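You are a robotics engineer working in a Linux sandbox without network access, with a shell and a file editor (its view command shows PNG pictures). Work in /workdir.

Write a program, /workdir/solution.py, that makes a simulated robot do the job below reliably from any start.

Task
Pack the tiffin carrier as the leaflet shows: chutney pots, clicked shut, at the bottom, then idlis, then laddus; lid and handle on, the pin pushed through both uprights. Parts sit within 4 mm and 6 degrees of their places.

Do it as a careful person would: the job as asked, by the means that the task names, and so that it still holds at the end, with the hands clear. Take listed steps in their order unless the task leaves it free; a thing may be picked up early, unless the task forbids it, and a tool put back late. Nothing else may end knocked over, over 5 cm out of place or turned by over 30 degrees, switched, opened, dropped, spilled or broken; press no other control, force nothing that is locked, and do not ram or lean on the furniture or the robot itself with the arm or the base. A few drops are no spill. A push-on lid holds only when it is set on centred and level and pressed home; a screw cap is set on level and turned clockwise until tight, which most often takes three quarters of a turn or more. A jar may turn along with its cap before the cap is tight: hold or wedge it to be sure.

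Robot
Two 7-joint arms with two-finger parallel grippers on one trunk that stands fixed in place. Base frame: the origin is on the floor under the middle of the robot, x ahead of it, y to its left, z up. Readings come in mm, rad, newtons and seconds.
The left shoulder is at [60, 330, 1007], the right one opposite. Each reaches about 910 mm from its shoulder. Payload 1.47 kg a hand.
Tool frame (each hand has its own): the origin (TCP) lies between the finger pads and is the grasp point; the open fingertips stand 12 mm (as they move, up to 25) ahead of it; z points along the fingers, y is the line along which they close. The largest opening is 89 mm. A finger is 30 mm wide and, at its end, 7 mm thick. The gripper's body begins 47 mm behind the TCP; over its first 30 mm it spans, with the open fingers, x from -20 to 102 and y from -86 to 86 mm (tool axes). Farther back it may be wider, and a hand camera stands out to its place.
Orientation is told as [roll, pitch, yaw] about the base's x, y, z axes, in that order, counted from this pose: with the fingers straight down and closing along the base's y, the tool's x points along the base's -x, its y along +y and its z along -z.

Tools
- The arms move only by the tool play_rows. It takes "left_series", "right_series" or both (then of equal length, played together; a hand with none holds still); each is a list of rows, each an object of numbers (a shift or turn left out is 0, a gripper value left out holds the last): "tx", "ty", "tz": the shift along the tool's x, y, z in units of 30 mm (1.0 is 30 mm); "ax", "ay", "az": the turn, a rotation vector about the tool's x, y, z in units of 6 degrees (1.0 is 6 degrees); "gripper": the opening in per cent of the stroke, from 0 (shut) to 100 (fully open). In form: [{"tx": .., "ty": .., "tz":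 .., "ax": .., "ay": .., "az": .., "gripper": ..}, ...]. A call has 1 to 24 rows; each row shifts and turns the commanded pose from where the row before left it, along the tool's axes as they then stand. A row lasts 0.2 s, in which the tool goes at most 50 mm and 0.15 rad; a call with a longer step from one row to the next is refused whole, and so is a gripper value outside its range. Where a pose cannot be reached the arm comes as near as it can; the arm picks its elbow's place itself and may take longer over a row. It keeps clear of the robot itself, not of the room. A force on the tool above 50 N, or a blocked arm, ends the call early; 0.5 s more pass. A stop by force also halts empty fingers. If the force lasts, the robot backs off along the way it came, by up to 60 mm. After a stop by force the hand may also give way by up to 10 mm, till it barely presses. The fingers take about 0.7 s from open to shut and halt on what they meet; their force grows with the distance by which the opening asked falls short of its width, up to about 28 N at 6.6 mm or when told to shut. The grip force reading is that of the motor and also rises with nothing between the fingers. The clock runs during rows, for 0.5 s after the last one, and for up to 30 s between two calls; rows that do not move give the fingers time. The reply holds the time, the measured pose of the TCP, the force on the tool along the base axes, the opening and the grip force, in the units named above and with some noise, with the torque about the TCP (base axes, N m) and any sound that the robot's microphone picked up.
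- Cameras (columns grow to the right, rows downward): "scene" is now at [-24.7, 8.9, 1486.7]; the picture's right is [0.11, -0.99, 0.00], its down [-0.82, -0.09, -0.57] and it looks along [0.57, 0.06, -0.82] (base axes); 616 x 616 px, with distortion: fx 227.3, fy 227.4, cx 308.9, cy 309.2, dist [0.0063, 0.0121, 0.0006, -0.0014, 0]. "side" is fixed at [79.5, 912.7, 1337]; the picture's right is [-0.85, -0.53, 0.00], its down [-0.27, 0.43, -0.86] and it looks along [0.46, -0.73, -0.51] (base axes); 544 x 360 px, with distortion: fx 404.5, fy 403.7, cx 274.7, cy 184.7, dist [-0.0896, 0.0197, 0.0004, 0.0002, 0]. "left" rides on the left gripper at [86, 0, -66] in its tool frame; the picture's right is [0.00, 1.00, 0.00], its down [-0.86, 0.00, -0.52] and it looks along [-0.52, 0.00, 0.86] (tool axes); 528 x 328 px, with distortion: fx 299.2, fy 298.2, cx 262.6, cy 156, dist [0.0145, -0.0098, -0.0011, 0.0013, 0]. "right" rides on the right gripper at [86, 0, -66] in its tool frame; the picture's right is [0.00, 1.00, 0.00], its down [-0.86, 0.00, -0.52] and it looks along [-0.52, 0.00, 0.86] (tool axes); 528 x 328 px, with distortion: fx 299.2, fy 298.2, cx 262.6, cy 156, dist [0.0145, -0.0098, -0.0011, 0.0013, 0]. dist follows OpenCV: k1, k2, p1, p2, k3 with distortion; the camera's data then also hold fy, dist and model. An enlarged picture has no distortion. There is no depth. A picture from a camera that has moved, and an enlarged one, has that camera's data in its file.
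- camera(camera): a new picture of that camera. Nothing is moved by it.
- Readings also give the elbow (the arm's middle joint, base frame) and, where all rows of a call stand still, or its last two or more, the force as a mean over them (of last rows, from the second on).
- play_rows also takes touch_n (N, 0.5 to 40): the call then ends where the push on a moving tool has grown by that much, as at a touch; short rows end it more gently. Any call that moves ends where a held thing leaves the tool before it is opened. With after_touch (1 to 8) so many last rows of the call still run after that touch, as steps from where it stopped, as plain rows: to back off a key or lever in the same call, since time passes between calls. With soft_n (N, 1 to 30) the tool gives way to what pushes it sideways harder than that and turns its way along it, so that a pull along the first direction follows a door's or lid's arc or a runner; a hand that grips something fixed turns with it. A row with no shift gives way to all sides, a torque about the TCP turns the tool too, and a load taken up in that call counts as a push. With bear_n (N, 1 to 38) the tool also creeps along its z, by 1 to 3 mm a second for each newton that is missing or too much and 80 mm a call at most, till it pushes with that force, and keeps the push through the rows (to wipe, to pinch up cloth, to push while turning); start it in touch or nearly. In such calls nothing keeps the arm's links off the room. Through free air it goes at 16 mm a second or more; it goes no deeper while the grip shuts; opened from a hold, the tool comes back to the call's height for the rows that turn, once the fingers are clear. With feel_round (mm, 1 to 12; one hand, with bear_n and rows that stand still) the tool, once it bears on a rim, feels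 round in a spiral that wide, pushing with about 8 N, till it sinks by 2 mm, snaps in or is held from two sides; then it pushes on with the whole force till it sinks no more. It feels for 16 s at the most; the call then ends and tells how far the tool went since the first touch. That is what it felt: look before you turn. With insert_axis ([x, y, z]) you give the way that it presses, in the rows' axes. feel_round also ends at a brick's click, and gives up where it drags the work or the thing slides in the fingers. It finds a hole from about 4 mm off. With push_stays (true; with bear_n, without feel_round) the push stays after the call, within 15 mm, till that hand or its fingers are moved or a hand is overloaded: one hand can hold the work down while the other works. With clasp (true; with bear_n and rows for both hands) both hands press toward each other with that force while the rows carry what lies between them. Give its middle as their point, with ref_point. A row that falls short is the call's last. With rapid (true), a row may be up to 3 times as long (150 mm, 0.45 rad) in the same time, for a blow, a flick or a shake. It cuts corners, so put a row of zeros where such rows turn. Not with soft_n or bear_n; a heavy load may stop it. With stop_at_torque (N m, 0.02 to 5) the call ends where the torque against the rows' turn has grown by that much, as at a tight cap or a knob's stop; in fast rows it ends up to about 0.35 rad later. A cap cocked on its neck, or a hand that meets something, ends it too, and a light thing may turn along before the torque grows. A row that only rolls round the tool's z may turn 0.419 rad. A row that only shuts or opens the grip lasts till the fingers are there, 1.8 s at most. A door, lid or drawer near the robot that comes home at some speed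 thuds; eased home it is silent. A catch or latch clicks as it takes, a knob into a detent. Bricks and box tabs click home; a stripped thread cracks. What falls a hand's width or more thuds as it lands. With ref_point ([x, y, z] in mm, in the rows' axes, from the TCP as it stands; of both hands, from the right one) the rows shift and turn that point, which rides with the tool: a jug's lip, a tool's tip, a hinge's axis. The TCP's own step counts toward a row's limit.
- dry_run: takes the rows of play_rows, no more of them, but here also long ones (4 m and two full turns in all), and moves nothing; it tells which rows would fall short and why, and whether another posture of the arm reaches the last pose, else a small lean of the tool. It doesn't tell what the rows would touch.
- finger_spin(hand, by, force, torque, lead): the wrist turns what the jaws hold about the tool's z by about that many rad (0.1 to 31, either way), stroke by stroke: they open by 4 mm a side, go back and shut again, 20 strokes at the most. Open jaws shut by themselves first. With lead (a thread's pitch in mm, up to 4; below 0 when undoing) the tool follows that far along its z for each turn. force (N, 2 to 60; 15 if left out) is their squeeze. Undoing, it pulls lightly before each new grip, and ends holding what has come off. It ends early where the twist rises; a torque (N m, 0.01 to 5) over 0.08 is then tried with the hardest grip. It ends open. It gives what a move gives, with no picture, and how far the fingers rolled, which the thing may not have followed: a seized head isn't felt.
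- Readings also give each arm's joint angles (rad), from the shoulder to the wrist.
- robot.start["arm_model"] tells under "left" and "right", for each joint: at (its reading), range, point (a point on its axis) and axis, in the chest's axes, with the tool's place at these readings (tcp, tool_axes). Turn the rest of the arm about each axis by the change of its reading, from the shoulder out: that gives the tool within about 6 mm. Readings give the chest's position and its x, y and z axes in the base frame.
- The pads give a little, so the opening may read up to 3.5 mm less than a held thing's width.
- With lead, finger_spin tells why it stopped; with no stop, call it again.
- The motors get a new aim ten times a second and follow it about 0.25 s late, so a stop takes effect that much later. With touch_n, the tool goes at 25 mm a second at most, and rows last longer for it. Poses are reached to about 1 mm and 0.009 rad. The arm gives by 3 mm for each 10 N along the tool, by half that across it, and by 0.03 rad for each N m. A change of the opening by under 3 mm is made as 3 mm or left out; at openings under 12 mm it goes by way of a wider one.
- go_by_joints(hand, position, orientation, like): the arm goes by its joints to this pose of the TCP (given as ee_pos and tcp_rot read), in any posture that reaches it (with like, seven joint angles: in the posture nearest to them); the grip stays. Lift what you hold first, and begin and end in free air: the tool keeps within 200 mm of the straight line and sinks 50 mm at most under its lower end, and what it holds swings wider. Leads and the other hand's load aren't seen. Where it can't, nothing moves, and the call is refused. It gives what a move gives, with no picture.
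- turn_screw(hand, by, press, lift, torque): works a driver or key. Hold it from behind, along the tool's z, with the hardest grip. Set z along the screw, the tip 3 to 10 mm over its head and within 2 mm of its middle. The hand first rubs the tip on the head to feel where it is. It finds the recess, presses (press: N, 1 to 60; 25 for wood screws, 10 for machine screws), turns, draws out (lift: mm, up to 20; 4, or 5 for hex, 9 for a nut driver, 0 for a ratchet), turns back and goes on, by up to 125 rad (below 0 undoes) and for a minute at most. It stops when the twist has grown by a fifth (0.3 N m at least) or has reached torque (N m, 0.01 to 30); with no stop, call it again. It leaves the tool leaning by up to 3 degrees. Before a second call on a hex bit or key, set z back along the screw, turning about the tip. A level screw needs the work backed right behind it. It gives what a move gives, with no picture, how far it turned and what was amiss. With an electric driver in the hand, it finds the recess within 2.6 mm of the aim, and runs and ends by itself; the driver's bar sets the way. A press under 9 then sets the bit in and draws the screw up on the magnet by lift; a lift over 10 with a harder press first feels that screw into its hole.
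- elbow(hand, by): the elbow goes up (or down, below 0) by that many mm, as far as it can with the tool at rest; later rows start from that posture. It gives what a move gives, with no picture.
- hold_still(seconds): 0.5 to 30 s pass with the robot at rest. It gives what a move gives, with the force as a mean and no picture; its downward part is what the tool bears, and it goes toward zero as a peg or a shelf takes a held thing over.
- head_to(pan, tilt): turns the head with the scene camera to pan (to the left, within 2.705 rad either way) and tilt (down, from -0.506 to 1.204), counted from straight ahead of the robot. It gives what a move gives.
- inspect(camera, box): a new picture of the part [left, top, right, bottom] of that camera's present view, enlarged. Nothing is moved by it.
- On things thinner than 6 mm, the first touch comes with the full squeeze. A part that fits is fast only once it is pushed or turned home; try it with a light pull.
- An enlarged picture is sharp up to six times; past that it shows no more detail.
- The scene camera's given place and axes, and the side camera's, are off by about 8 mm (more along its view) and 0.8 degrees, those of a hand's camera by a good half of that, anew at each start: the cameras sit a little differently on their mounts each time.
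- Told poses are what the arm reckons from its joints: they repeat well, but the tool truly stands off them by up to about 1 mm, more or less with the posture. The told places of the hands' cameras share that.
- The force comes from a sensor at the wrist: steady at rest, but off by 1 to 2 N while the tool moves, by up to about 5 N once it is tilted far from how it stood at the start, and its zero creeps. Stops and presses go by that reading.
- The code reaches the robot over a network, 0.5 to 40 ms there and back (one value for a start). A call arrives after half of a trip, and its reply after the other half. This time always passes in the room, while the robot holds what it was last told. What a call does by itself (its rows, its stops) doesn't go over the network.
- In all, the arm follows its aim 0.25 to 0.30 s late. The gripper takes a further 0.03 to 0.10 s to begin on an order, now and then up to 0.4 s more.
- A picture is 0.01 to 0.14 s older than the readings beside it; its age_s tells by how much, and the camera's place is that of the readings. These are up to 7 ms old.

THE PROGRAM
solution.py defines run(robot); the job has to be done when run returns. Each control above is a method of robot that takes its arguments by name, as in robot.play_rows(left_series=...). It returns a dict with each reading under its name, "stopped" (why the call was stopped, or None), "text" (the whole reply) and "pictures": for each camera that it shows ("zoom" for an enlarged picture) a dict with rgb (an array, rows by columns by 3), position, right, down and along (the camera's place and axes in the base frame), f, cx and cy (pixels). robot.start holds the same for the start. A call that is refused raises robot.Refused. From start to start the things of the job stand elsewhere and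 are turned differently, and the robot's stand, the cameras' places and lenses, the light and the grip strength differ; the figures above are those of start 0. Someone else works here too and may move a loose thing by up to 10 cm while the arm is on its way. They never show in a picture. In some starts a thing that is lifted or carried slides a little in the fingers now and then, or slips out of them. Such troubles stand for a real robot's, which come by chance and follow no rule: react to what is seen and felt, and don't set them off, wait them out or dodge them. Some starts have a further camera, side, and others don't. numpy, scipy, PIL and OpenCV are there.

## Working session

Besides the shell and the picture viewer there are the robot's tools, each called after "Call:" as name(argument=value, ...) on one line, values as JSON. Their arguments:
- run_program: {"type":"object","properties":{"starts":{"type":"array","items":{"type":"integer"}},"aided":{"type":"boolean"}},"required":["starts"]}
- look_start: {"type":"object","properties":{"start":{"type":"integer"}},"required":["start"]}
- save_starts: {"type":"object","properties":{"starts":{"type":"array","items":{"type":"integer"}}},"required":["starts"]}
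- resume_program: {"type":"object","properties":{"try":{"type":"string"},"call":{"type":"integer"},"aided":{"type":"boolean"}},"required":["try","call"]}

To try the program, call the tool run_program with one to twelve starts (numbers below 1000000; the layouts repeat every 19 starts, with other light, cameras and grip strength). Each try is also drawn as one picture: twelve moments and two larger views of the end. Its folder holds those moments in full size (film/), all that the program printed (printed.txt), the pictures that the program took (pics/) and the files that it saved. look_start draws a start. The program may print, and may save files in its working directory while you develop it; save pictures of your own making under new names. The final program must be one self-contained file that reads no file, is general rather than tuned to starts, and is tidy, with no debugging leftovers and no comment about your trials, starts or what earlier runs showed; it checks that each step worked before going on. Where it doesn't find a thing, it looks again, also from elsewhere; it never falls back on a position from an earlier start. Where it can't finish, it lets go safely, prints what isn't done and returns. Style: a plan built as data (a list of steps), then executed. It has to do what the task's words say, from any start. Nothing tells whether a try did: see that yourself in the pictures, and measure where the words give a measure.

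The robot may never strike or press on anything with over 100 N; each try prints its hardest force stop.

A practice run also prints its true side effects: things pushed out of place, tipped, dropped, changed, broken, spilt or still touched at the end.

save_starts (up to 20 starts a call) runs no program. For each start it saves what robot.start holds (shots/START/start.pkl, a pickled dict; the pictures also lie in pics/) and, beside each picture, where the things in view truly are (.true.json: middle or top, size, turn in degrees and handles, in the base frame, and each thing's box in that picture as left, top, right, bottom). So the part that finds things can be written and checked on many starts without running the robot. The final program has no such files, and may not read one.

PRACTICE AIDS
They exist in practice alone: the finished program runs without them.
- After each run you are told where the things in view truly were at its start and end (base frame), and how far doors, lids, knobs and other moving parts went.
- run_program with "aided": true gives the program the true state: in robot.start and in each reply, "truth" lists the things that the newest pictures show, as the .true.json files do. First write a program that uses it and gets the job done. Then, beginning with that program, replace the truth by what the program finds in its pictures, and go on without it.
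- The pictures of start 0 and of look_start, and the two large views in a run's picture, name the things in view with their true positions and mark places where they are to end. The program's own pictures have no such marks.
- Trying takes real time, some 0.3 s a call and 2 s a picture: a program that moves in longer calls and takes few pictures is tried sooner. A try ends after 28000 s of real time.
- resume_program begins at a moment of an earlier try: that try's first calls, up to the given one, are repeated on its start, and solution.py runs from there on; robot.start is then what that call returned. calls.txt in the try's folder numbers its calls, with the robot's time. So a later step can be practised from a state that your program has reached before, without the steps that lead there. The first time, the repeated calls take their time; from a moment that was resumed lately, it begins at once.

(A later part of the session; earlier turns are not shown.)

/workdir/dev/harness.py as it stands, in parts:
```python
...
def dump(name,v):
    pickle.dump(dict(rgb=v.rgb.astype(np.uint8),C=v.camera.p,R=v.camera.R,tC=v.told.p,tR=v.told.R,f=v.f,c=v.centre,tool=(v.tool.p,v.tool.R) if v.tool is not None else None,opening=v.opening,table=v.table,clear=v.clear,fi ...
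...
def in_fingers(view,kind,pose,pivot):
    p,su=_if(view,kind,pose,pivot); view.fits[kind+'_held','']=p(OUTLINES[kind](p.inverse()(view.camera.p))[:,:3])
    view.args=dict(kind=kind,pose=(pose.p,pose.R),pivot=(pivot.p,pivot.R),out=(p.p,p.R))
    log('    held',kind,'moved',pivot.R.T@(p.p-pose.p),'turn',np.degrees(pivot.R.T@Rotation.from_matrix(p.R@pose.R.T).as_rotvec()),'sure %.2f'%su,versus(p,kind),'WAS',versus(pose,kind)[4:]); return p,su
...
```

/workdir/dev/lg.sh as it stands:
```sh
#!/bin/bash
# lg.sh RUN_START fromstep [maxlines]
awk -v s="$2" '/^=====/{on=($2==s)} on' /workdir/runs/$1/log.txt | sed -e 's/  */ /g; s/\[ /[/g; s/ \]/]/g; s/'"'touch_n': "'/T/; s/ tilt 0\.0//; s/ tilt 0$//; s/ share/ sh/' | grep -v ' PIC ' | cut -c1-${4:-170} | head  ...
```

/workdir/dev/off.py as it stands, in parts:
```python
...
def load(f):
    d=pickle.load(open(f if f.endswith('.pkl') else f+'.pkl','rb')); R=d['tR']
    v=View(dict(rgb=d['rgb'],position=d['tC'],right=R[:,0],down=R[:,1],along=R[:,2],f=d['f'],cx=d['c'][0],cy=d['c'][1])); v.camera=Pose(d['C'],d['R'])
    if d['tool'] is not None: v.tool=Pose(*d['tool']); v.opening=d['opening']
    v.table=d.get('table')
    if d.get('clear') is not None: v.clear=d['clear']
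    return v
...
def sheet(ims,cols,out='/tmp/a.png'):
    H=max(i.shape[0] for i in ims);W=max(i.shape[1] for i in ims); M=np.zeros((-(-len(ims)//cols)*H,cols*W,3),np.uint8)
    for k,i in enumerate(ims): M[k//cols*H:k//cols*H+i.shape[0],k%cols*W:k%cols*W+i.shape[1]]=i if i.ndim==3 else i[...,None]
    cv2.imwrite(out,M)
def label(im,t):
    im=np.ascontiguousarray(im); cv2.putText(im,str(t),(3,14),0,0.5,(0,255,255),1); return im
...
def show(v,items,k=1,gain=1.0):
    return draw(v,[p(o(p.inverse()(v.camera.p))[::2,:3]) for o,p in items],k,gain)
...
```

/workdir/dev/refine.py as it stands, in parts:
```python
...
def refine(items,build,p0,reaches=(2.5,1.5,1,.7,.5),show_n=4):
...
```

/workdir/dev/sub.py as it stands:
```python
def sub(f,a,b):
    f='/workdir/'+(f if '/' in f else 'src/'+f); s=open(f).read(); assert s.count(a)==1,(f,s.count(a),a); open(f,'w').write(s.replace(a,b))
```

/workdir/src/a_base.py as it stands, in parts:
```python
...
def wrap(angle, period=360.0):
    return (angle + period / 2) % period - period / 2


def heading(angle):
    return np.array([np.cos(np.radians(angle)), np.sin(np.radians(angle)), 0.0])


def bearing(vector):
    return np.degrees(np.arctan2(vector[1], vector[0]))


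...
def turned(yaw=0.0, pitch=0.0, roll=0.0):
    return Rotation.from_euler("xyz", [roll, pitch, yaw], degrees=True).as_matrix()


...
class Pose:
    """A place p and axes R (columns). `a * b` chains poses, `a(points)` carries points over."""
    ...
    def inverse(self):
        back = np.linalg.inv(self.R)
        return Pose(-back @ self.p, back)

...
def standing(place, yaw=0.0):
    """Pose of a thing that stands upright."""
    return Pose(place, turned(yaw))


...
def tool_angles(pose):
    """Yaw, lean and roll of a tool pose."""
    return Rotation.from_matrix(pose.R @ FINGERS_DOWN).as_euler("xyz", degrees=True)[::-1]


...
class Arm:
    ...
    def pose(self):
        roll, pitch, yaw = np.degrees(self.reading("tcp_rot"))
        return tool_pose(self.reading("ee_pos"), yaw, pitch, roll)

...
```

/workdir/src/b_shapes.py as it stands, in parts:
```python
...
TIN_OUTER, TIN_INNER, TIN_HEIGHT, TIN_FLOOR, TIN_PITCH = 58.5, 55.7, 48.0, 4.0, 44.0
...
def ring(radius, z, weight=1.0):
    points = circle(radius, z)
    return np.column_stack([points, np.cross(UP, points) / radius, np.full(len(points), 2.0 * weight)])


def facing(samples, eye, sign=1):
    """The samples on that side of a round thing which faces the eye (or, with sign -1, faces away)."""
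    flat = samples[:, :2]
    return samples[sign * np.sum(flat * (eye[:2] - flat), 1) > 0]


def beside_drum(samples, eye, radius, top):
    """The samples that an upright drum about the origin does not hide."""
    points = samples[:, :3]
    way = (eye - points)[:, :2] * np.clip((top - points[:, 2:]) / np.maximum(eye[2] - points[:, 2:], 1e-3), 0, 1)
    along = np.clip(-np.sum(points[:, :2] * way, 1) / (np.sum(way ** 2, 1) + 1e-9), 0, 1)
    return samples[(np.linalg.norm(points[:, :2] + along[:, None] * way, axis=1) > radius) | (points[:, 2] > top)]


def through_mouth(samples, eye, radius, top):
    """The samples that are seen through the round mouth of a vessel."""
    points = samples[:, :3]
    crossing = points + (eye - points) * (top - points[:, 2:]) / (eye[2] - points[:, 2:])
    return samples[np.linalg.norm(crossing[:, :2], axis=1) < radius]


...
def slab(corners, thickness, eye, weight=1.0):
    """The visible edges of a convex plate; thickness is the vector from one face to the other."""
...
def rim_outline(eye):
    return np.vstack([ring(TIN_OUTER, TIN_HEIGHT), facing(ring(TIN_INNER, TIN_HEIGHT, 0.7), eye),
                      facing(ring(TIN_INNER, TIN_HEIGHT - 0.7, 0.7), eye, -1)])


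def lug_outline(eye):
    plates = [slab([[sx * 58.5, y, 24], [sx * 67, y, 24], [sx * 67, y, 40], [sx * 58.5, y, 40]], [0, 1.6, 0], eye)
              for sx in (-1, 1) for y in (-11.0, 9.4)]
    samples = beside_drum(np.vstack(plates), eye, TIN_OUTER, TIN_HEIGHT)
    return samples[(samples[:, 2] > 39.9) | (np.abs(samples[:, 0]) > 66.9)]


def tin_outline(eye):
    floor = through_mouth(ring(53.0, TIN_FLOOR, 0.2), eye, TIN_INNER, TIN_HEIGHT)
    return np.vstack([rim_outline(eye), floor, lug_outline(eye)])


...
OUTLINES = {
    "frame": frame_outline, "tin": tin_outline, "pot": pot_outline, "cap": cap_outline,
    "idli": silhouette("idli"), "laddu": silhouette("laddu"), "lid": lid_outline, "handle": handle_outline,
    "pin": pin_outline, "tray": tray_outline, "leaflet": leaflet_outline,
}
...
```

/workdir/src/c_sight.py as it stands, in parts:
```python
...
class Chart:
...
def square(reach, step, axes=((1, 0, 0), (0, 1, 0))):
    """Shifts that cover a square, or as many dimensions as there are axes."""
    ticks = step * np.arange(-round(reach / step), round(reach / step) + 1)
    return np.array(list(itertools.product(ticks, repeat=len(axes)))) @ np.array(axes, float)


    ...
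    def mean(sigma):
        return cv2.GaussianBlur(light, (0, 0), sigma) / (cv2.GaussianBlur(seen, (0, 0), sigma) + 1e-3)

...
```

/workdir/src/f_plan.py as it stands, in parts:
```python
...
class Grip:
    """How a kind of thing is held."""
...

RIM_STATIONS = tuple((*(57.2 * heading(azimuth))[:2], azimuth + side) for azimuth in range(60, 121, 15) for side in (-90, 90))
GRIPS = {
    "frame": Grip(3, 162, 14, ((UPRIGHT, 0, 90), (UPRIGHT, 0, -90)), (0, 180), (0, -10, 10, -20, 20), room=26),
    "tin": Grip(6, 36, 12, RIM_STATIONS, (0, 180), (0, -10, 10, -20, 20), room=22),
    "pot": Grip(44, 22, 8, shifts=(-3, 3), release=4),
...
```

```bash
cd /workdir; dev/lg.sh 035_start45 2 200 190 | grep -v "^[0-9]* \(play\|elbo\|hold\)" | head -48
```

```text
===== 2 put tin 1 in the frame call 49 t 84.5 cpu 17
 plan tin [579.4 295.3 739.5] ('left', array([-62.3, 0. , 0.]), array([-105.1, 0. , 0.]), np.float64(1.4)) 0.1 s
 fit disc [549.8 53.7 739.5] yaw -90.1 d [-0.1 0.5 0.] sup 0.96 sh 1.00 ERR frame [0.8 0.7 -0.5] -0
 fit upright [549.8 53.7 739.5] yaw -90.4 d [0. -0. 0.] sup 0.52 sh 0.89 ERR frame [0.8 0.7 -0.5] -0
 fit rim [581.2 296. 739.5] yaw -47.3 d [-0.3 -0.3 0.] sup 0.70 sh 0.89 ERR tin [1.2 0. -0.5] -0
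 fit tin [581.2 295.9 739.5] yaw -46.6 d [-0. -0.1 0.] sup 0.69 sh 0.89 ERR tin [1.2 -0.1 -0.5] 0
 short 0.2
 held tin moved [-0.5 0.6 0.7] turn [-0.7 0.8 -0.4] sure 0.59 ERR tin [0. 2.2 1.1] -1 tilt 1 WAS tin [-0.7 1.8 0.5] -1 tilt 1
 fit disc [556.1 46.3 739.5] yaw -90.4 d [-0.2 -2.4 0.] sup 0.15 sh 0.59 
!!! TROUBLE the carrier is not where it was
 short 0.0
 plan tin [582.2 294.6 739.5] ('left', array([149.9, 0. , 0.]), array([106.5, 0. , 0.]), np.float64(1.4)) 0.1 s
 fit disc [606.9 106.3 739.5] yaw -88.5 d [0.3 -0.9 0.] sup 0.97 sh 1.00 ERR frame [-0.1 0.3 -0.5] 0
 fit upright [606.9 106.3 739.5] yaw -88.8 d [0. 0. 0.] sup 0.62 sh 0.92 ERR frame [-0.1 0.3 -0.5] 0
 fit rim [583.5 295.4 739.5] yaw -45.1 d [-0.2 0.2 0.] sup 0.78 sh 0.89 ERR tin [0.5 0.4 -0.5] -0
 fit tin [583.5 295.4 739.5] yaw -45.5 d [-0. 0. 0.] sup 0.72 sh 0.89 ERR tin [0.5 0.4 -0.5] -1
 short -0.1
 held tin moved [3.3 0.6 -3.1] turn [0.4 -0.6 -0.2] sure 0.74 ERR tin [-2.1 0.8 -2.8] 0 tilt 0 WAS tin [-0.5 -2.2 0.2] 0
 fit disc [606.6 105.9 739.5] yaw -88.8 d [-0.3 1.1 0.] sup 1.00 sh 0.61 ERR frame [-0.4 -0.1 -0.5] 0
 fit upright [606.6 105.9 739.5] yaw -88.6 d [-0. 0. 0.] sup 0.63 sh 0.49 ERR frame [-0.4 -0.1 -0.5] 0
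 short -3.4
 fit rim [609.8 105.1 743.5] yaw -88.8 d [0.4 0.5 0.] sup 0.70 sh 0.89 ERR tin [0.8 0.1 -0.5] 0
 fit tin [609.8 105.1 743.5] yaw -88.5 d [0. 0.1 0.] sup 0.60 sh 0.89 ERR tin [0.8 0.1 -0.5] 1
!!! TROUBLE the tin sits 3.3 mm from its place
 CHECK put tin 1 in the frame seen [0.9 3.2 0.] TRUE [1. 1. 0.] yaw 0.0
 plan tin [611.7 105.7 739.5] ('left', array([107.3, 0. , 0.]), array([106.4, 0. , 0.]), np.float64(2.1)) 0.2 s
 fit disc [611.6 105.1 739.5] yaw -88.6 d [0. 0.1 0.] sup 0.48 sh 0.98 ERR frame [3.6 -0.9 -0.5] 0
 fit upright [611.6 105.1 739.5] yaw -87.1 d [0. 0. 0.] sup 0.40 sh 0.91 ERR frame [3.6 -0.9 -0.5] 2
 fit rim [606.7 104.7 739.5] yaw -87.7 d [-0.2 0.1 0.] sup 0.51 sh 0.88 ERR frame [-1.3 -1.3 -0.5] 1
 fit tin [606.6 105. 739.5] yaw -89.3 d [-0.2 0.3 0.] sup 0.49 sh 0.89 ERR frame [-1.4 -1. -0.5] -0
 short -1.1
 held tin moved [2. 0.5 0.3] turn [0.3 -1.6 -0.1] sure 0.29 ERR tin [-1.6 0.1 -3.] 3 tilt 0 WAS tin [-0.5 -1.7 -3.4] 3
!!! TROUBLE the tin is not in the fingers as it should be
 short 0.1
 plan tin [611. 108. 739.5] ('left', array([-77.4, 0. , 0.]), array([107.9, 0. , 0.]), np.float64(2.2)) 0.1 s
 fit disc [608.3 106.1 739.5] yaw -87.1 d [1.2 0. 0.] sup 0.47 sh 1.00 ERR frame [-0.7 0.1 -0.5] 4
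 fit upright [608.3 106.1 739.5] yaw -91.3 d [0. 0. 0.] sup 0.66 sh 0.72 ERR frame [-0.7 0.1 -0.5] -0
 fit rim [608.8 105.6 739.5] yaw 87.6 d [-0. 0.3 0.] sup 0.41 sh 0.89 ERR frame [-0.2 -0.4 -0.5] -1
 fit tin [608.8 105.7 739.5] yaw 89.7 d [-0. 0. 0.] sup 0.41 sh 0.90 ERR frame [-0.2 -0.3 -0.5] 1
!!! TROUBLE the tin is not where it was
 plan tin [611.1 108. 739.5] ('left', array([105.2, 0. , 0.]), array([103.7, 0. , 0.]), np.float64(2.1)) 0.2 s
 fit disc [608.6 106. 739.5] yaw -91.3 d [-0.3 0.4 0.] sup 0.56 sh 1.00 ERR frame [-0.4 0. -0.5] -0
 fit upright [608.6 106. 739.5] yaw -91.2 d [0. 0. 0.] sup 0.42 sh 0.89 ERR frame [-0.4 0. -0.5] -0
 fit rim [604.7 109. 739.5] yaw -89.8 d [0. -0.1 0.] sup 0.64 sh 0.88 ERR frame [-4.3 3. -0.5] 1
 fit tin [604.9 108.5 739.5] yaw -90.1 d [0.2 -0.5 0.] sup 0.58 sh 0.89 ERR frame [-4.1 2.5 -0.5] 1
 short -0.1
 held tin moved [1.5 0.9 -0.1] turn [-0.1 -1.9 -0.] sure 0.34 ERR tin [-2.3 0.9 -3.8] 4 tilt 1 WAS tin [-1. -0.3 -3.7] 4 tilt 1
!!! TROUBLE the tin is not in the fingers as it should be
```

```bash
cd /workdir; grep "PIC left" runs/035_start45/log.txt | tail -16 | cut -d' ' -f1 | tr '\n' ' '
```

```text
53 58 59 70 72 77 78 84 91 93 98 109 112 119 121 126 
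```

```bash
cd /workdir; cat > /tmp/t1.py <<'E'
exec(open('/workdir/dev/off.py').read())
np.set_printoptions(precision=1,suppress=True,linewidth=200)
rows=[]
for f in sorted(glob.glob('/workdir/runs/03[0-5]*/v/*.pkl')):
    d=pickle.load(open(f,'rb')); a=d.get('args')
    if not a or a['kind']!='tin' or not d['truth']: continue
    tool=Pose(*d['tool']); pose=Pose(*a['pose']); out=Pose(*a['out']); T=d['truth']; T=T['things'] if isinstance(T,dict) else T
    t=min((t for t in T if 'tin' in t['name'].split()),key=lambda t:np.linalg.norm(np.array(t['centre'])-pose([0,0,24])))
    true=standing(np.array(t['centre'])-[0,0,24],pose.yaw+wrap(t['yaw']-pose.yaw,180)); ty=standing([0,0,0],tool_angles(tool)[0])
    rel=pose.inverse()(tool.p); az=bearing(rel); side=wrap(tool_angles(tool)[0]-pose.yaw-az)
    rows.append((round(az%180),f"{f[14:-4]} az {az%180:.0f} side {side:.0f} lean {tool_angles(tool)[1]:.0f} w {d['opening']:.1f} true-pred {ty.R.T@(true.p-pose.p)} dyaw {wrap(true.yaw-pose.yaw):.1f} tilt {t['tilt']} | fit-true {ty.R.T@(out([0,0,24])-t['centre'])} | in tool {tool.inverse()(t['centre'])}"))
for r in sorted(rows): print(r[1])
E
python3 /tmp/t1.py
```

```text
035_start40/v/344 az 60 side -90 lean 0 w 5.2 true-pred [-1.1  0.8 -0.4] dyaw -1.8 tilt 1 | fit-true [ 0.8 -0.6 -2.8] | in tool [  1.  -56.3  24.9]
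035_start42/v/351 az 60 side -90 lean -0 w 5.0 true-pred [-1.5  1.5 -1.4] dyaw -0.8 tilt 0 | fit-true [ 1.2 -1.1 -0.7] | in tool [  1.7 -55.7  25.2]
033_start30/v/216 az 74 side -89 lean 0 w 5.7 true-pred [ 2.3  0.9 -0.8] dyaw 3.0 tilt 0 | fit-true [-2.4 -0.3  1.5] | in tool [ -1.3 -56.3  25.7]
033_start19/v/243 az 75 side 90 lean -0 w 5.2 true-pred [-1.7 -0.7  0.2] dyaw 1.0 tilt 0 | fit-true [ 1.1  0.1 -0.6] | in tool [ 1.5 56.5 24.1]
035_start38/v/258 az 75 side 90 lean -0 w 4.7 true-pred [ 0.1 -1.4  0.3] dyaw -2.4 tilt 1 | fit-true [ 0.1  1.1 -0.8] | in tool [-0.3 56.  24.1]
035_start40/v/217 az 75 side 90 lean 0 w 5.2 true-pred [-2.1 -0.6 -0.6] dyaw 2.1 tilt 0 | fit-true [ 3.3  0.3 -0.1] | in tool [ 2.1 56.6 26.6]
035_start40/v/235 az 75 side 90 lean -0 w 5.2 true-pred [-0.  -1.  -0.3] dyaw 0.1 tilt 0 | fit-true [ 0.5  0.7 -3.7] | in tool [ 0.5 56.2 24.8]
035_start41/v/058 az 75 side 90 lean -0 w 5.2 true-pred [-1.2 -0.2  0.6] dyaw -0.2 tilt 0 | fit-true [ 0.7 -0.9 -0.8] | in tool [ 1.5 56.9 24.1]
035_start41/v/362 az 75 side -90 lean -0 w 5.2 true-pred [0.1 1.1 1.1] dyaw 0.7 tilt 0 | fit-true [ 1.   0.1 -1.2] | in tool [ -0.5 -56.3  22.8]
035_start45/v/058 az 75 side -90 lean 0 w 5.2 true-pred [1.5 1.1 0.5] dyaw 1.0 tilt 1 | fit-true [-1.7 -0.4  0.1] | in tool [ -1.  -56.   24.7]
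035_start39/v/059 az 90 side 90 lean -1 w 5.9 true-pred [-0.7 -0.6  0.2] dyaw -0.2 tilt 1 | fit-true [ 1.2 -0.5 -0.3] | in tool [ 0.7 56.6 24.6]
035_start41/v/277 az 90 side -90 lean -0 w 6.1 true-pred [-0.3 -0.1  0.4] dyaw 0.7 tilt 0 | fit-true [ 0.4  0.4 -0.7] | in tool [ -0.  -57.3  24.2]
035_start44/v/357 az 90 side -90 lean -0 w 5.9 true-pred [-1.   1.1 -0.5] dyaw 0.6 tilt 0 | fit-true [0.8 0.2 0.1] | in tool [  0.7 -56.1  25.4]
035_start39/v/302 az 92 side -92 lean -10 w 5.9 true-pred [1.4 0.6 0.9] dyaw 1.6 tilt 1 | fit-true [-0.6 -0.9 -1.2] | in tool [  0.8 -56.6  23.9]
035_start44/v/071 az 102 side 91 lean 2 w 5.0 true-pred [-2.2 -2.1  3.8] dyaw 1.6 tilt 8 | fit-true [ 1.8  1.8 -2. ] | in tool [ 0.1 55.4 22.9]
035_start44/v/097 az 104 side 90 lean 0 w 5.6 true-pred [ 0.7 -1.6  4.3] dyaw -3.5 tilt 0 | fit-true [ 0.6  1.1 -2.1] | in tool [-1.  55.7 20.1]
030_start19/v/059 az 105 side -90 lean -0 w 5.2 true-pred [-1.2  1.6  1.6] dyaw 0.2 tilt 0 | fit-true [ 1.2 -1.1 -1.5] | in tool [  1.3 -55.6  23.4]
031_start19/v/059 az 105 side -90 lean -0 w 5.2 true-pred [-0.8  0.7  0.2] dyaw -0.6 tilt 0 | fit-true [ 0.4  0.1 -0.4] | in tool [  0.9 -56.5  24.2]
031_start30/v/058 az 105 side -90 lean -0 w 5.2 true-pred [-1.1  1.3 -0. ] dyaw 0.8 tilt 0 | fit-true [ 2.5 -1.4 -3.6] | in tool [  1.6 -56.   24.8]
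033_start30/v/066 az 105 side -90 lean -0 w 5.2 true-pred [-0.7  0.4 -0.9] dyaw -1.6 tilt 0 | fit-true [ 1.4 -0.8  1.2] | in tool [  1.1 -56.7  25.1]
035_start38/v/467 az 105 side 90 lean 0 w 5.1 true-pred [ 0.1 -0.8  0.1] dyaw -0.6 tilt 0 | fit-true [ 0.8 -0.4 -0.2] | in tool [-0.7 56.4 25.1]
035_start39/v/201 az 105 side -90 lean -0 w 5.1 true-pred [-1.   0.8 -0.3] dyaw -0.6 tilt 0 | fit-true [ 1.1 -0.9 -0.8] | in tool [  0.8 -56.4  24.7]
035_start40/v/058 az 105 side 90 lean 0 w 5.2 true-pred [ 1.1 -0.8  0. ] dyaw -0.2 tilt 0 | fit-true [ 1.   1.  -0.6] | in tool [-1.3 56.3 25. ]
035_start42/v/249 az 105 side -90 lean 0 w 5.0 true-pred [-1.8  1.5 -1.6] dyaw -1.0 tilt 0 | fit-true [ 2.  -1.7  2. ] | in tool [  1.5 -55.7  26.8]
035_start44/v/047 az 105 side 90 lean 1 w 5.0 true-pred [ 0.8 -1.3 -1.3] dyaw 1.8 tilt 1 | fit-true [ 2.1  1.5 -0.6] | in tool [-0.2 55.9 26. ]
035_start44/v/265 az 105 side 90 lean 0 w 5.3 true-pred [ 2.2 -1.1  0.3] dyaw -0.3 tilt 0 | fit-true [-0.7 -0.2 -0.7] | in tool [-1.8 56.1 24.7]
035_start45/v/077 az 105 side 89 lean 0 w 5.2 true-pred [ 2.  -1.1  0.8] dyaw -0.4 tilt 0 | fit-true [ 1.2  1.6 -3.8] | in tool [-1.4 55.9 23.5]
035_start45/v/098 az 105 side 90 lean 0 w 5.2 true-pred [ 1.4 -1.   4.4] dyaw -2.7 tilt 0 | fit-true [-0.   1.3 -4. ] | in tool [-1.5 56.4 19.4]
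035_start45/v/126 az 105 side 90 lean 0 w 5.6 true-pred [ 0.1 -1.1  3.7] dyaw -3.6 tilt 1 | fit-true [ 0.7  2.1 -3.8] | in tool [-0.4 56.  20.9]
030_start30/v/057 az 106 side -90 lean 0 w 5.2 true-pred [-2.1  0.8  1.1] dyaw -0.8 tilt 0 | fit-true [ 2.  -0.4 -1.5] | in tool [  1.7 -56.4  23.2]
033_start19/v/059 az 106 side -91 lean -0 w 5.2 true-pred [-2.3  1.6 -0.4] dyaw -2.1 tilt 1 | fit-true [ 3.1 -1.2  0.9] | in tool [  1.6 -55.5  24.4]
034_start19/v/035 az 106 side 89 lean -0 w 5.2 true-pred [ 2.4 -0.2 -0.1] dyaw -1.8 tilt 0 | fit-true [-2.4  0.8 -0.1] | in tool [-1.7 56.9 24.6]
034_start19/v/053 az 106 side 90 lean 0 w 5.5 true-pred [ 2.1 -0.2 -0.2] dyaw -3.1 tilt 0 | fit-true [-3.5  0.8  0.5] | in tool [-1.7 57.  24.3]
034_start19/v/077 az 106 side 89 lean -2 w 5.5 true-pred [ 3.3 -1.3  0.4] dyaw -2.5 tilt 6 | fit-true [ 1.8  0.7 -1.4] | in tool [-1.5 56.5 23.4]
035_start38/v/056 az 106 side -91 lean 0 w 5.1 true-pred [-3.4  1.7 -0.2] dyaw -2.7 tilt 0 | fit-true [ 2.3 -2.1 -2.8] | in tool [  2.1 -55.5  24. ]
035_start42/v/056 az 106 side -91 lean 0 w 5.0 true-pred [-2.   2.1 -0.7] dyaw -2.6 tilt 0 | fit-true [ 3.2 -1.8  0.4] | in tool [  1.5 -55.2  25.9]
035_start43/v/059 az 106 side -91 lean -0 w 5.1 true-pred [-1.8  1.2 -0.6] dyaw -0.6 tilt 0 | fit-true [ 2.2 -1.3  0.3] | in tool [  1.  -56.2  26.3]
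```

```bash
cd /workdir; cat > dev/heldvw.py <<'E'
exec(open('/workdir/dev/off.py').read())
ims=[]
for f in sys.argv[2:]:
    f='/workdir/runs/%s/v/%03d.pkl'%(f.split(':')[0],int(f.split(':')[1])); d=pickle.load(open(f,'rb')); a=d['args']; v=load(f); p=Pose(*a['out']) if sys.argv[1]=='out' else Pose(*a['pose'])
    im=show(v,[(OUTLINES[a['kind']],p)],1.15,min(3,220/np.percentile(v.rgb,97))); m=cv2.resize(v.clear,im.shape[1::-1],interpolation=0); im[cv2.morphologyEx(m,cv2.MORPH_GRADIENT,np.ones((2,2)))>0]=(255,0,255); ims.append(label(im,f[14:]))
sheet(ims,2)
E
python3 dev/heldvw.py pose 035_start40:217 035_start45:77 035_start41:277 035_start44:71
```

```text
(no output)
```

View /tmp/a.png

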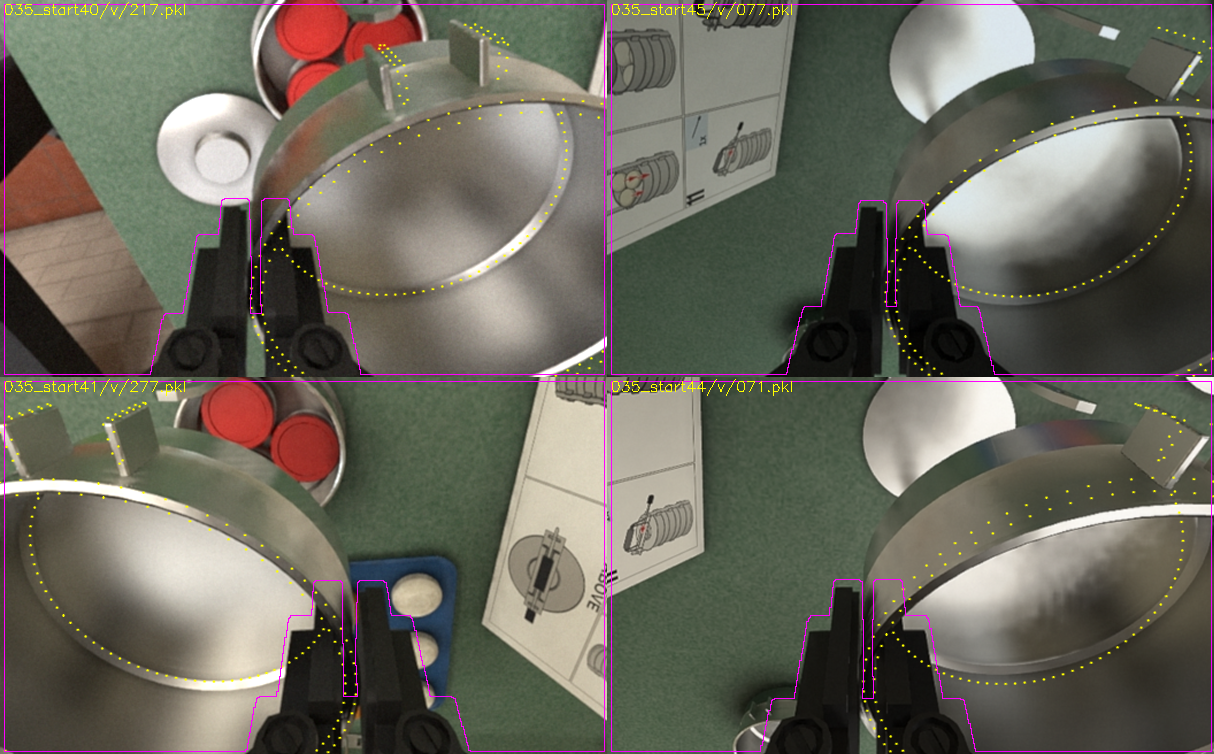

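```bash
cd /workdir; cat > /tmp/t2.py <<'E'
exec(open('/workdir/dev/refine.py').read())
np.set_printoptions(precision=1,suppress=True,linewidth=200)
def held_tins(pat='03[0-5]*'):
  out=[]
  for f in sorted(glob.glob(f'/workdir/runs/{pat}/v/*.pkl')):
    d=pickle.load(open(f,'rb')); a=d.get('args')
    if not a or a['kind']!='tin' or not d['truth']: continue
    tool=Pose(*d['tool']); pose=Pose(*a['pose']); T=d['truth']; T=T['things'] if isinstance(T,dict) else T
    t=min((t for t in T if 'tin' in t['name'].split()),key=lambda t:np.linalg.norm(np.array(t['centre'])-pose([0,0,24])))
    true=standing(np.array(t['centre'])-[0,0,24],pose.yaw+wrap(t['yaw']-pose.yaw,180))
    out.append((f,load(f),true,t['tilt'],a))
  return out
if __name__=='__main__':
    H=[h for h in held_tins() if h[3]==0]
    items=[(v,p,(.7,.7,.7,.3,.5,.7)) for f,v,p,_,_ in H]
    def build(ro,ri,zi,f1,z1,f2,z2,b,zb):
        def o(eye):
            return np.vstack([ring(ro,48),facing(ring(ri,48,.7),eye),facing(ring(ri,zi,.7),eye,-1),through_mouth(ring(f1,z1,.5),eye,TIN_INNER,48),through_mouth(ring(f2,z2,.5),eye,TIN_INNER,48),facing(ring(b,zb,.7),eye)])
        return o
    poses=refine(items,build,dict(ro=58.5,ri=55.7,zi=47.3,f1=51,z1=4,f2=55,z2=6,b=58.5,zb=5),reaches=(2,1.5,1,.7,.5,.4),show_n=6)
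    pickle.dump([(h[0],p.p,p.R) for h,p in zip(H,poses)],open('/tmp/tinposes.pkl','wb'))
E
python3 /tmp/t2.py | cut -c1-400
```

```text
{'ro': 58.11, 'ri': 55.42, 'zi': 47.05, 'f1': 53.03, 'z1': 3.42, 'f2': 55.78, 'z2': 5.88, 'b': 56.95, 'zb': 6.05}
support [76. 75. 77. 75. 80. 80. 79. 81. 82. 71. 78. 79. 76. 69. 69. 72. 70. 70. 74. 79. 73. 68. 82. 76. 78. 80. 80.]
moved [ 0.2  0.6 -0.5] [ 0.   1.8 -1.3] [-0.7 -0.4  0.5] [-0.5  0.7 -0.7] [ 0.9  0.6 -0.1] [-0.8 -0.4 -0.6] [-0.5 -0.  -0.3] [1.  0.6 0. ] [1.1 0.3 0.4] [0.1 0.5 0.2] [0.4 0.7 0.2] [-0.6  0.6 -0.3] [ 0.5  0.4 -1.6] [-1.  -0.8 -1. ] [-0.4  0.3 -1.1] [ 1.4  0.2 -0.3] [1.5 0.1 0.3] [ 0.1 -0.9 -0.7] [ 0.8 -0.1  0.4] [0.1 0.  0.7] [0.3 0.4 0.8] [-0.3  0.7 -0.3] [-0.1 -0.  -0.7] [ 0.6 -1.1 -0.6] [-0.   
```

View /tmp/a.png

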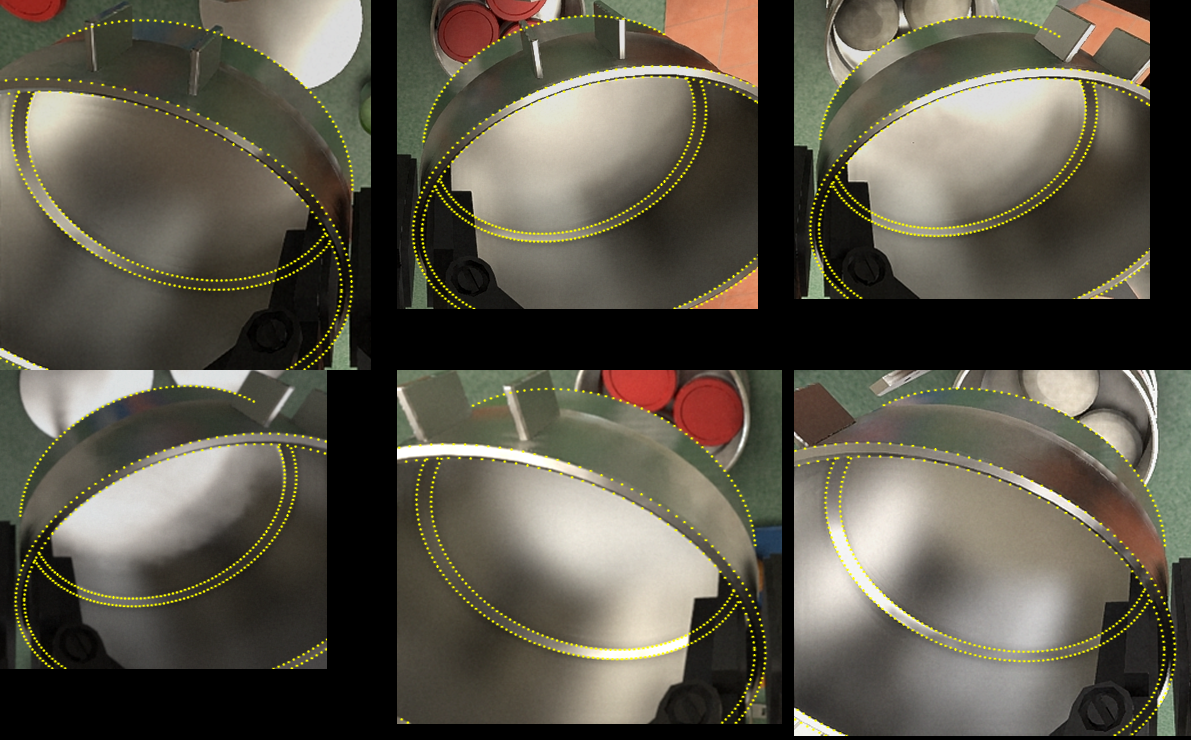

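```bash
cd /workdir; cat > /tmp/t3.py <<'E'
exec(open('/tmp/t2.py').read().split("if __name__")[0])
items=[(load(f),Pose(p,R),(.1,.1,.1,0,0,2)) for f,p,R in pickle.load(open('/tmp/tinposes.pkl','rb'))]
def build(x,y0,y1,z0,z1):
    def o(eye):
        plates=[slab([[sx*58.5,y,z0],[sx*x,y,z0],[sx*x,y,z1],[sx*58.5,y,z1]],[0,y1-y0,0],eye) for sx in (-1,1) for y in (-y1,y0)]
        s=beside_drum(np.vstack(plates),eye,58.5,48); return s[np.abs(s[:,0])>58.6]
    return o
refine(items,build,dict(x=67,y0=9.4,y1=11,z0=24,z1=40),reaches=(2,1.5,1,.7,.5,.4),show_n=6)
E
python3 /tmp/t3.py | cut -c1-200
```

```text
{'x': 67.03, 'y0': 9.37, 'y1': 10.83, 'z0': 24.67, 'z1': 40.45}
support [62. 51. 63. 61. 86. 61. 63. 92. 94. 67. 87. 69. 87. 68. 67. 54. 66. 67. 73. 63. 99. 56. 56. 67. 59. 50. 55.]
moved [-0.1  0.3  0. ] [-0.1  0.2 -0.1] [-0.   0.5 -0.3] [-0.2  0.2  0.4] [0.3 0.2 1.1] [-0.1  0.4  0.3] [0.2 0.7 0. ] [0.3 0.4 0.1] [ 0.2  0.4 -0.1] [-0.1 -0.   0.7] [0.5 0.4 0. ] [-0.1  0.5  0.4] [ 
```

View /tmp/a.png

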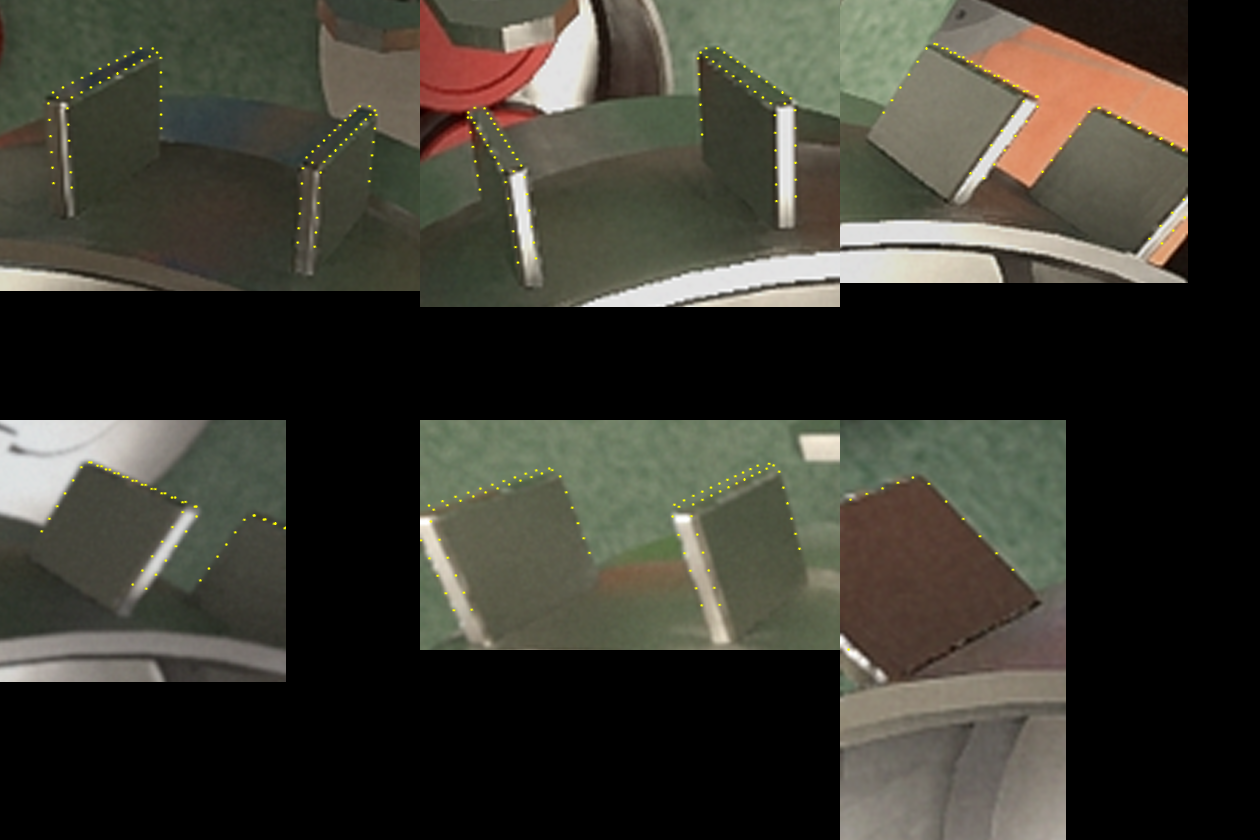

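```bash
cd /workdir; cat > /tmp/e.py <<'E'
exec(open('/workdir/dev/sub.py').read())
sub('b_shapes.py','''    return np.vstack([ring(TIN_OUTER, TIN_HEIGHT), facing(ring(TIN_INNER, TIN_HEIGHT, 0.7), eye),
                      facing(ring(TIN_INNER, TIN_HEIGHT - 0.7, 0.7), eye, -1)])''','''    return np.vstack([ring(TIN_OUTER - 0.3, TIN_HEIGHT), facing(ring(TIN_INNER - 0.2, TIN_HEIGHT, 0.7), eye),
                      facing(ring(TIN_INNER - 0.2, TIN_HEIGHT - 0.9, 0.7), eye, -1)])''')
sub('b_shapes.py','''    floor = through_mouth(ring(53.0, TIN_FLOOR, 0.2), eye, TIN_INNER, TIN_HEIGHT)
    return np.vstack([rim_outline(eye), floor, lug_outline(eye)])''','''    floor = through_mouth(np.vstack([ring(53.0, 3.6, 0.5), ring(TIN_INNER, 6.0, 0.5)]), eye, TIN_INNER, TIN_HEIGHT)
    return np.vstack([rim_outline(eye), floor, facing(ring(57.0, 6.2, 0.7), eye), lug_outline(eye)])''')
sub('f_plan.py','''RIM_STATIONS = tuple((*(57.2 * heading(azimuth))[:2], azimuth + side) for azimuth in range(60, 121, 15) for side in (-90, 90))''','''FACETS = 90.0 + 11.25 * np.arange(-2.5, 3)     # a tin's wall is made of flat strips; the fingers take one by its middle
RIM_STATIONS = tuple((*(56.2 * heading(azimuth))[:2], azimuth + side) for azimuth in FACETS for side in (-90, 90))''')
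sub('f_plan.py','''"tin": Grip(6, 36,''','''"tin": Grip(5.2, 36,''')
E
python3 /tmp/e.py; cat > /tmp/t4.py <<'E'
exec(open('/tmp/t2.py').read().split("if __name__")[0])
ref={f:Pose(p,R) for f,p,R in pickle.load(open('/tmp/tinposes.pkl','rb'))}
rng=np.random.default_rng(0); E=[]
for f,v,true,tilt,a in held_tins():
    pivot=Pose(*a['pivot']); pose=Pose(*a['pose']); good=ref.get(f); out=[]
    starts=[pose]+([pivot*Pose(s,turned(pitch=t))*pivot.inverse()*good for s,t in (([0.5,0,0.3],0),([0,0,0],rng.choice([-1,1])*rng.uniform(3,15)),([rng.uniform(-4,4),0,rng.uniform(2,7)],rng.uniform(-10,10)))] if good else [])
    for st in starts:
        p,su=in_fingers(v,'tin',st,pivot); e=pivot.R.T@(p([0,0,24])-true([0,0,24])); out.append(f"{e} t{p.tilt:.1f} y{wrap(p.yaw-true.yaw):.1f} {su:.2f}"); E.append([*e,p.tilt-tilt])
    print(f[14:-4].replace('_start',':').replace('/v',''),tilt,' | '.join(out))
print('rms',np.sqrt(np.mean(np.square(E),0)).round(2))
E
python3 /tmp/t4.py | sed -e 's/  */ /g; s/\[ /[/g; s/ \]/]/g'
```

```text
030:19/059 0 [1. -0.9 -1.3] t0.2 y-0.0 0.72 | [0.4 -0.3 -0.3] t0.2 y-0.1 0.69 | [0.5 -0.1 0.1] t0.4 y0.0 0.57 | [1. 0.3 0.4] t1.2 y0.2 0.56
030:30/057 0 [1.6 -0.4 -1.2] t0.1 y0.2 0.66 | [1.5 -0.4 -1.2] t0.1 y0.1 0.66 | [2.7 -0.4 -0.7] t1.2 y0.1 0.51 | [1.7 -0.5 -1.4] t0.1 y0.2 0.66
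031:19/059 0 [0.3 0.4 -0.1] t0.2 y-0.0 0.54 | [-0.4 0.8 0.7] t0.4 y-0.3 0.69 | [-0.2 0.7 0.4] t0.2 y-0.2 0.71 | [-0.2 0.7 0.4] t0.2 y-0.2 0.71
031:30/058 0 [1.4 -0.9 -0.9] t0.7 y-1.0 0.43 | [0.7 0.5 -0.6] t0.1 y-0.3 0.65 | [0.8 0.4 -0.8] t0.2 y-0.3 0.66 | [0.8 0.4 -0.8] t0.2 y-0.3 0.67
033:19/059 1 [1.8 -1.2 -0.3] t1.0 y1.2 0.48
033:19/243 0 [1.1 0.3 -0.6] t0.6 y-1.0 0.54 | [0.7 -0.8 0.] t0.2 y-0.1 0.72 | [0.8 -0.6 -0.2] t0.2 y-0.1 0.73 | [0.9 -0.6 -0.3] t0.2 y0.1 0.71
033:30/066 0 [0.5 0.4 -0.] t1.1 y0.9 0.46 | [-0.5 0.9 -0.4] t0.5 y-0.3 0.69 | [0.4 1. -0.1] t0.7 y-0.0 0.54 | [0.5 1. 0.2] t1.1 y-0.2 0.50
033:30/216 0 [-0.9 0.3 0.2] t0.6 y-1.9 0.59 | [-0.3 0.6 -0.1] t0.2 y0.0 0.71 | [-0.1 0.4 -0.5] t0.1 y-0.8 0.74 | [0. 1.3 0.8] t1.2 y-0.3 0.56
034:19/035 0 [-0.9 0.5 -0.6] t1.7 y0.7 0.40 | [0.2 -1.2 0.2] t0.4 y0.1 0.76 | [0.5 -1. -0.2] t0.2 y-1.0 0.80 | [0.4 -1.1 -0.1] t0.3 y0.0 0.77
034:19/053 0 [-0.3 0.1 -0.3] t1.0 y3.0 0.42 | [-0. -1.3 0.5] t0.1 y-0.4 0.75 | [0.1 -1.9 2.2] t1.2 y-0.2 0.56 | [0.3 -1. -0.4] t0.0 y0.3 0.61
034:19/077 6 [0.6 -0.5 0.] t6.5 y1.2 0.72
035:38/056 0 [2.2 -1.4 -0.3] t0.9 y1.4 0.44 | [0.3 -0.3 0.4] t0.5 y-0.3 0.60 | [0.3 -0.4 0.2] t0.5 y0.3 0.63 | [1. 0. 0.6] t1.0 y0.6 0.50
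035:38/258 1 [-0. 0. -0.3] t0.9 y1.0 0.56
035:38/467 0 [0.6 -0.5 0.] t0.3 y-0.4 0.77 | [0.4 -0.7 0.4] t0.3 y-0.4 0.75 | [0.6 -1.1 1.8] t1.2 y0.6 0.50 | [0.4 -1.4 3.] t1.7 y-0.3 0.51
035:39/059 1 [0.5 -0.5 -0.9] t1.0 y0.0 0.59
035:39/201 0 [0.6 -0.6 -0.5] t0.9 y0.7 0.49 | [0.5 0.5 -0.2] t0.3 y0.3 0.69 | [0.7 0.4 -0.5] t0.3 y0.4 0.70 | [0.6 0.4 -0.5] t0.3 y0.3 0.69
035:39/302 1 [-0.1 0.1 -0.2] t0.6 y-0.8 0.62
035:40/058 0 [0.2 -0.1 -2.] t0.3 y-0.6 0.67 | [-0. -0.6 -1.5] t0.4 y-0.7 0.69 | [0.1 -0.5 -1.7] t0.3 y-0.7 0.72 | [-0.1 -1.1 0.2] t1.1 y0.6 0.59
035:40/217 0 [1.5 -0.1 -0.3] t1.2 y-1.5 0.45 | [1. -0.8 -0.8] t0.2 y-0.2 0.67 | [1.1 -0.7 -1.1] t0.1 y-0.2 0.67 | [1.1 -0.7 -1.1] t0.1 y-0.2 0.68
035:40/235 0 [0.3 0.4 -0.7] t1.1 y-0.2 0.41 | [-0.3 -0.5 -1.] t0.1 y0.3 0.64 | [-0.1 -0.4 -1.2] t0.1 y0.3 0.63 | [0.3 -0.8 -0.5] t1.1 y-0.1 0.54
035:40/344 1 [0. 0.1 0.4] t1.2 y1.7 0.29
035:41/058 0 [0.6 -0.9 -0.7] t0.3 y0.2 0.62 | [0.4 -1.2 -0.2] t0.3 y0.3 0.64 | [0.5 -1.2 -0.3] t0.3 y0.2 0.64 | [0.5 -1.2 -0.4] t0.2 y0.2 0.64
035:41/277 0 [0.3 0.4 -0.6] t0.6 y-0.2 0.50 | [-0.3 1.7 0.5] t0.2 y0.0 0.64 | [0.1 2.2 1.9] t1.5 y-0.8 0.47 | [-1.6 2.4 3.9] t2.1 y-1.1 0.40
035:41/362 0 [0.9 0.2 -1.] t0.5 y0.6 0.64 | [0.6 0.6 -0.5] t0.3 y0.5 0.65 | [0.8 0.4 -0.8] t0.4 y0.6 0.65 | [0.8 0.4 -0.8] t0.4 y0.6 0.65
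035:42/056 0 [1.3 -1.4 0.3] t1.0 y1.4 0.46 | [-0.4 -0.6 0.5] t0.0 y0.0 0.66 | [0.7 -0.6 1.] t1.4 y0.2 0.53 | [-0.2 -0.7 0.3] t0.2 y0.1 0.67
035:42/249 0 [1.3 -0.6 0.8] t1.2 y0.6 0.48 | [-0.2 -0.1 0.8] t0.3 y-0.4 0.70 | [-0. -0.2 0.6] t0.2 y-0.3 0.69 | [-0. -0.2 0.5] t0.2 y-0.3 0.69
035:42/351 0 [1.3 -0.5 0.9] t0.4 y0.8 0.47 | [0.1 0. 1.] t0.6 y-0.1 0.71 | [0.3 -0.1 0.7] t0.6 y-0.1 0.71 | [0.8 0.2 1.5] t0.6 y-0.0 0.51
035:43/059 0 [1.7 -0.6 -0.1] t0.7 y0.9 0.50 | [0.5 0.4 -0.2] t0.4 y-0.2 0.58 | [0.6 0.4 -0.2] t0.5 y0.1 0.54 | [0.6 0.3 -0.4] t0.5 y-0.7 0.61
035:44/047 1 [-0.8 0.7 0.3] t1.2 y-2.2 0.46
035:44/071 8 [-0.2 1. -4.8] t8.6 y-1.3 0.51
035:44/097 0 [0.1 0.1 -0.9] t0.1 y3.8 0.75 | [-0.1 -0.1 -0.5] t0.0 y-0.0 0.79 | [-0. -0. -0.7] t0.1 y-0.0 0.80 | [-0. -0. -0.7] t0.1 y-0.1 0.80
035:44/265 0 [-1.2 -0.4 -0.5] t0.3 y-0.3 0.68 | [-1.2 -0.5 -0.4] t0.3 y-0.3 0.70 | [-1.1 -1.3 0.8] t0.7 y0.5 0.55 | [-1. -0.4 -0.7] t0.2 y-0.4 0.74
035:44/357 0 [0.7 -0.2 0.1] t0.5 y0.3 0.60 | [0.6 0.3 0.4] t0.4 y-0.2 0.68 | [0.7 0.2 0.2] t0.4 y-0.1 0.69 | [0.8 0.2 0.1] t0.4 y-0.1 0.69
035:45/058 1 [-0.5 -0. -1.] t0.9 y0.2 0.62
035:45/077 0 [-0.7 0.1 -1.5] t0.9 y-0.6 0.61 | [-0.2 -0.3 -1.8] t0.3 y0.2 0.77 | [-0.1 -0.1 -2.] t0.2 y-1.0 0.79 | [-0.1 -0.1 -2.] t0.2 y-1.0 0.79
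035:45/098 0 [0.3 -0.3 -1.8] t0.4 y3.2 0.75 | [0.1 -0.5 -1.4] t0.3 y-0.2 0.77 | [-0. -1. -0.1] t0.8 y-0.2 0.55 | [-2.4 -0.1 2.3] t2.0 y-0.1 0.27
035:45/126 1 [0.9 0.1 -1.3] t0.3 y3.9 0.73
rms [0.8 0.7 1.1 0.7]
```

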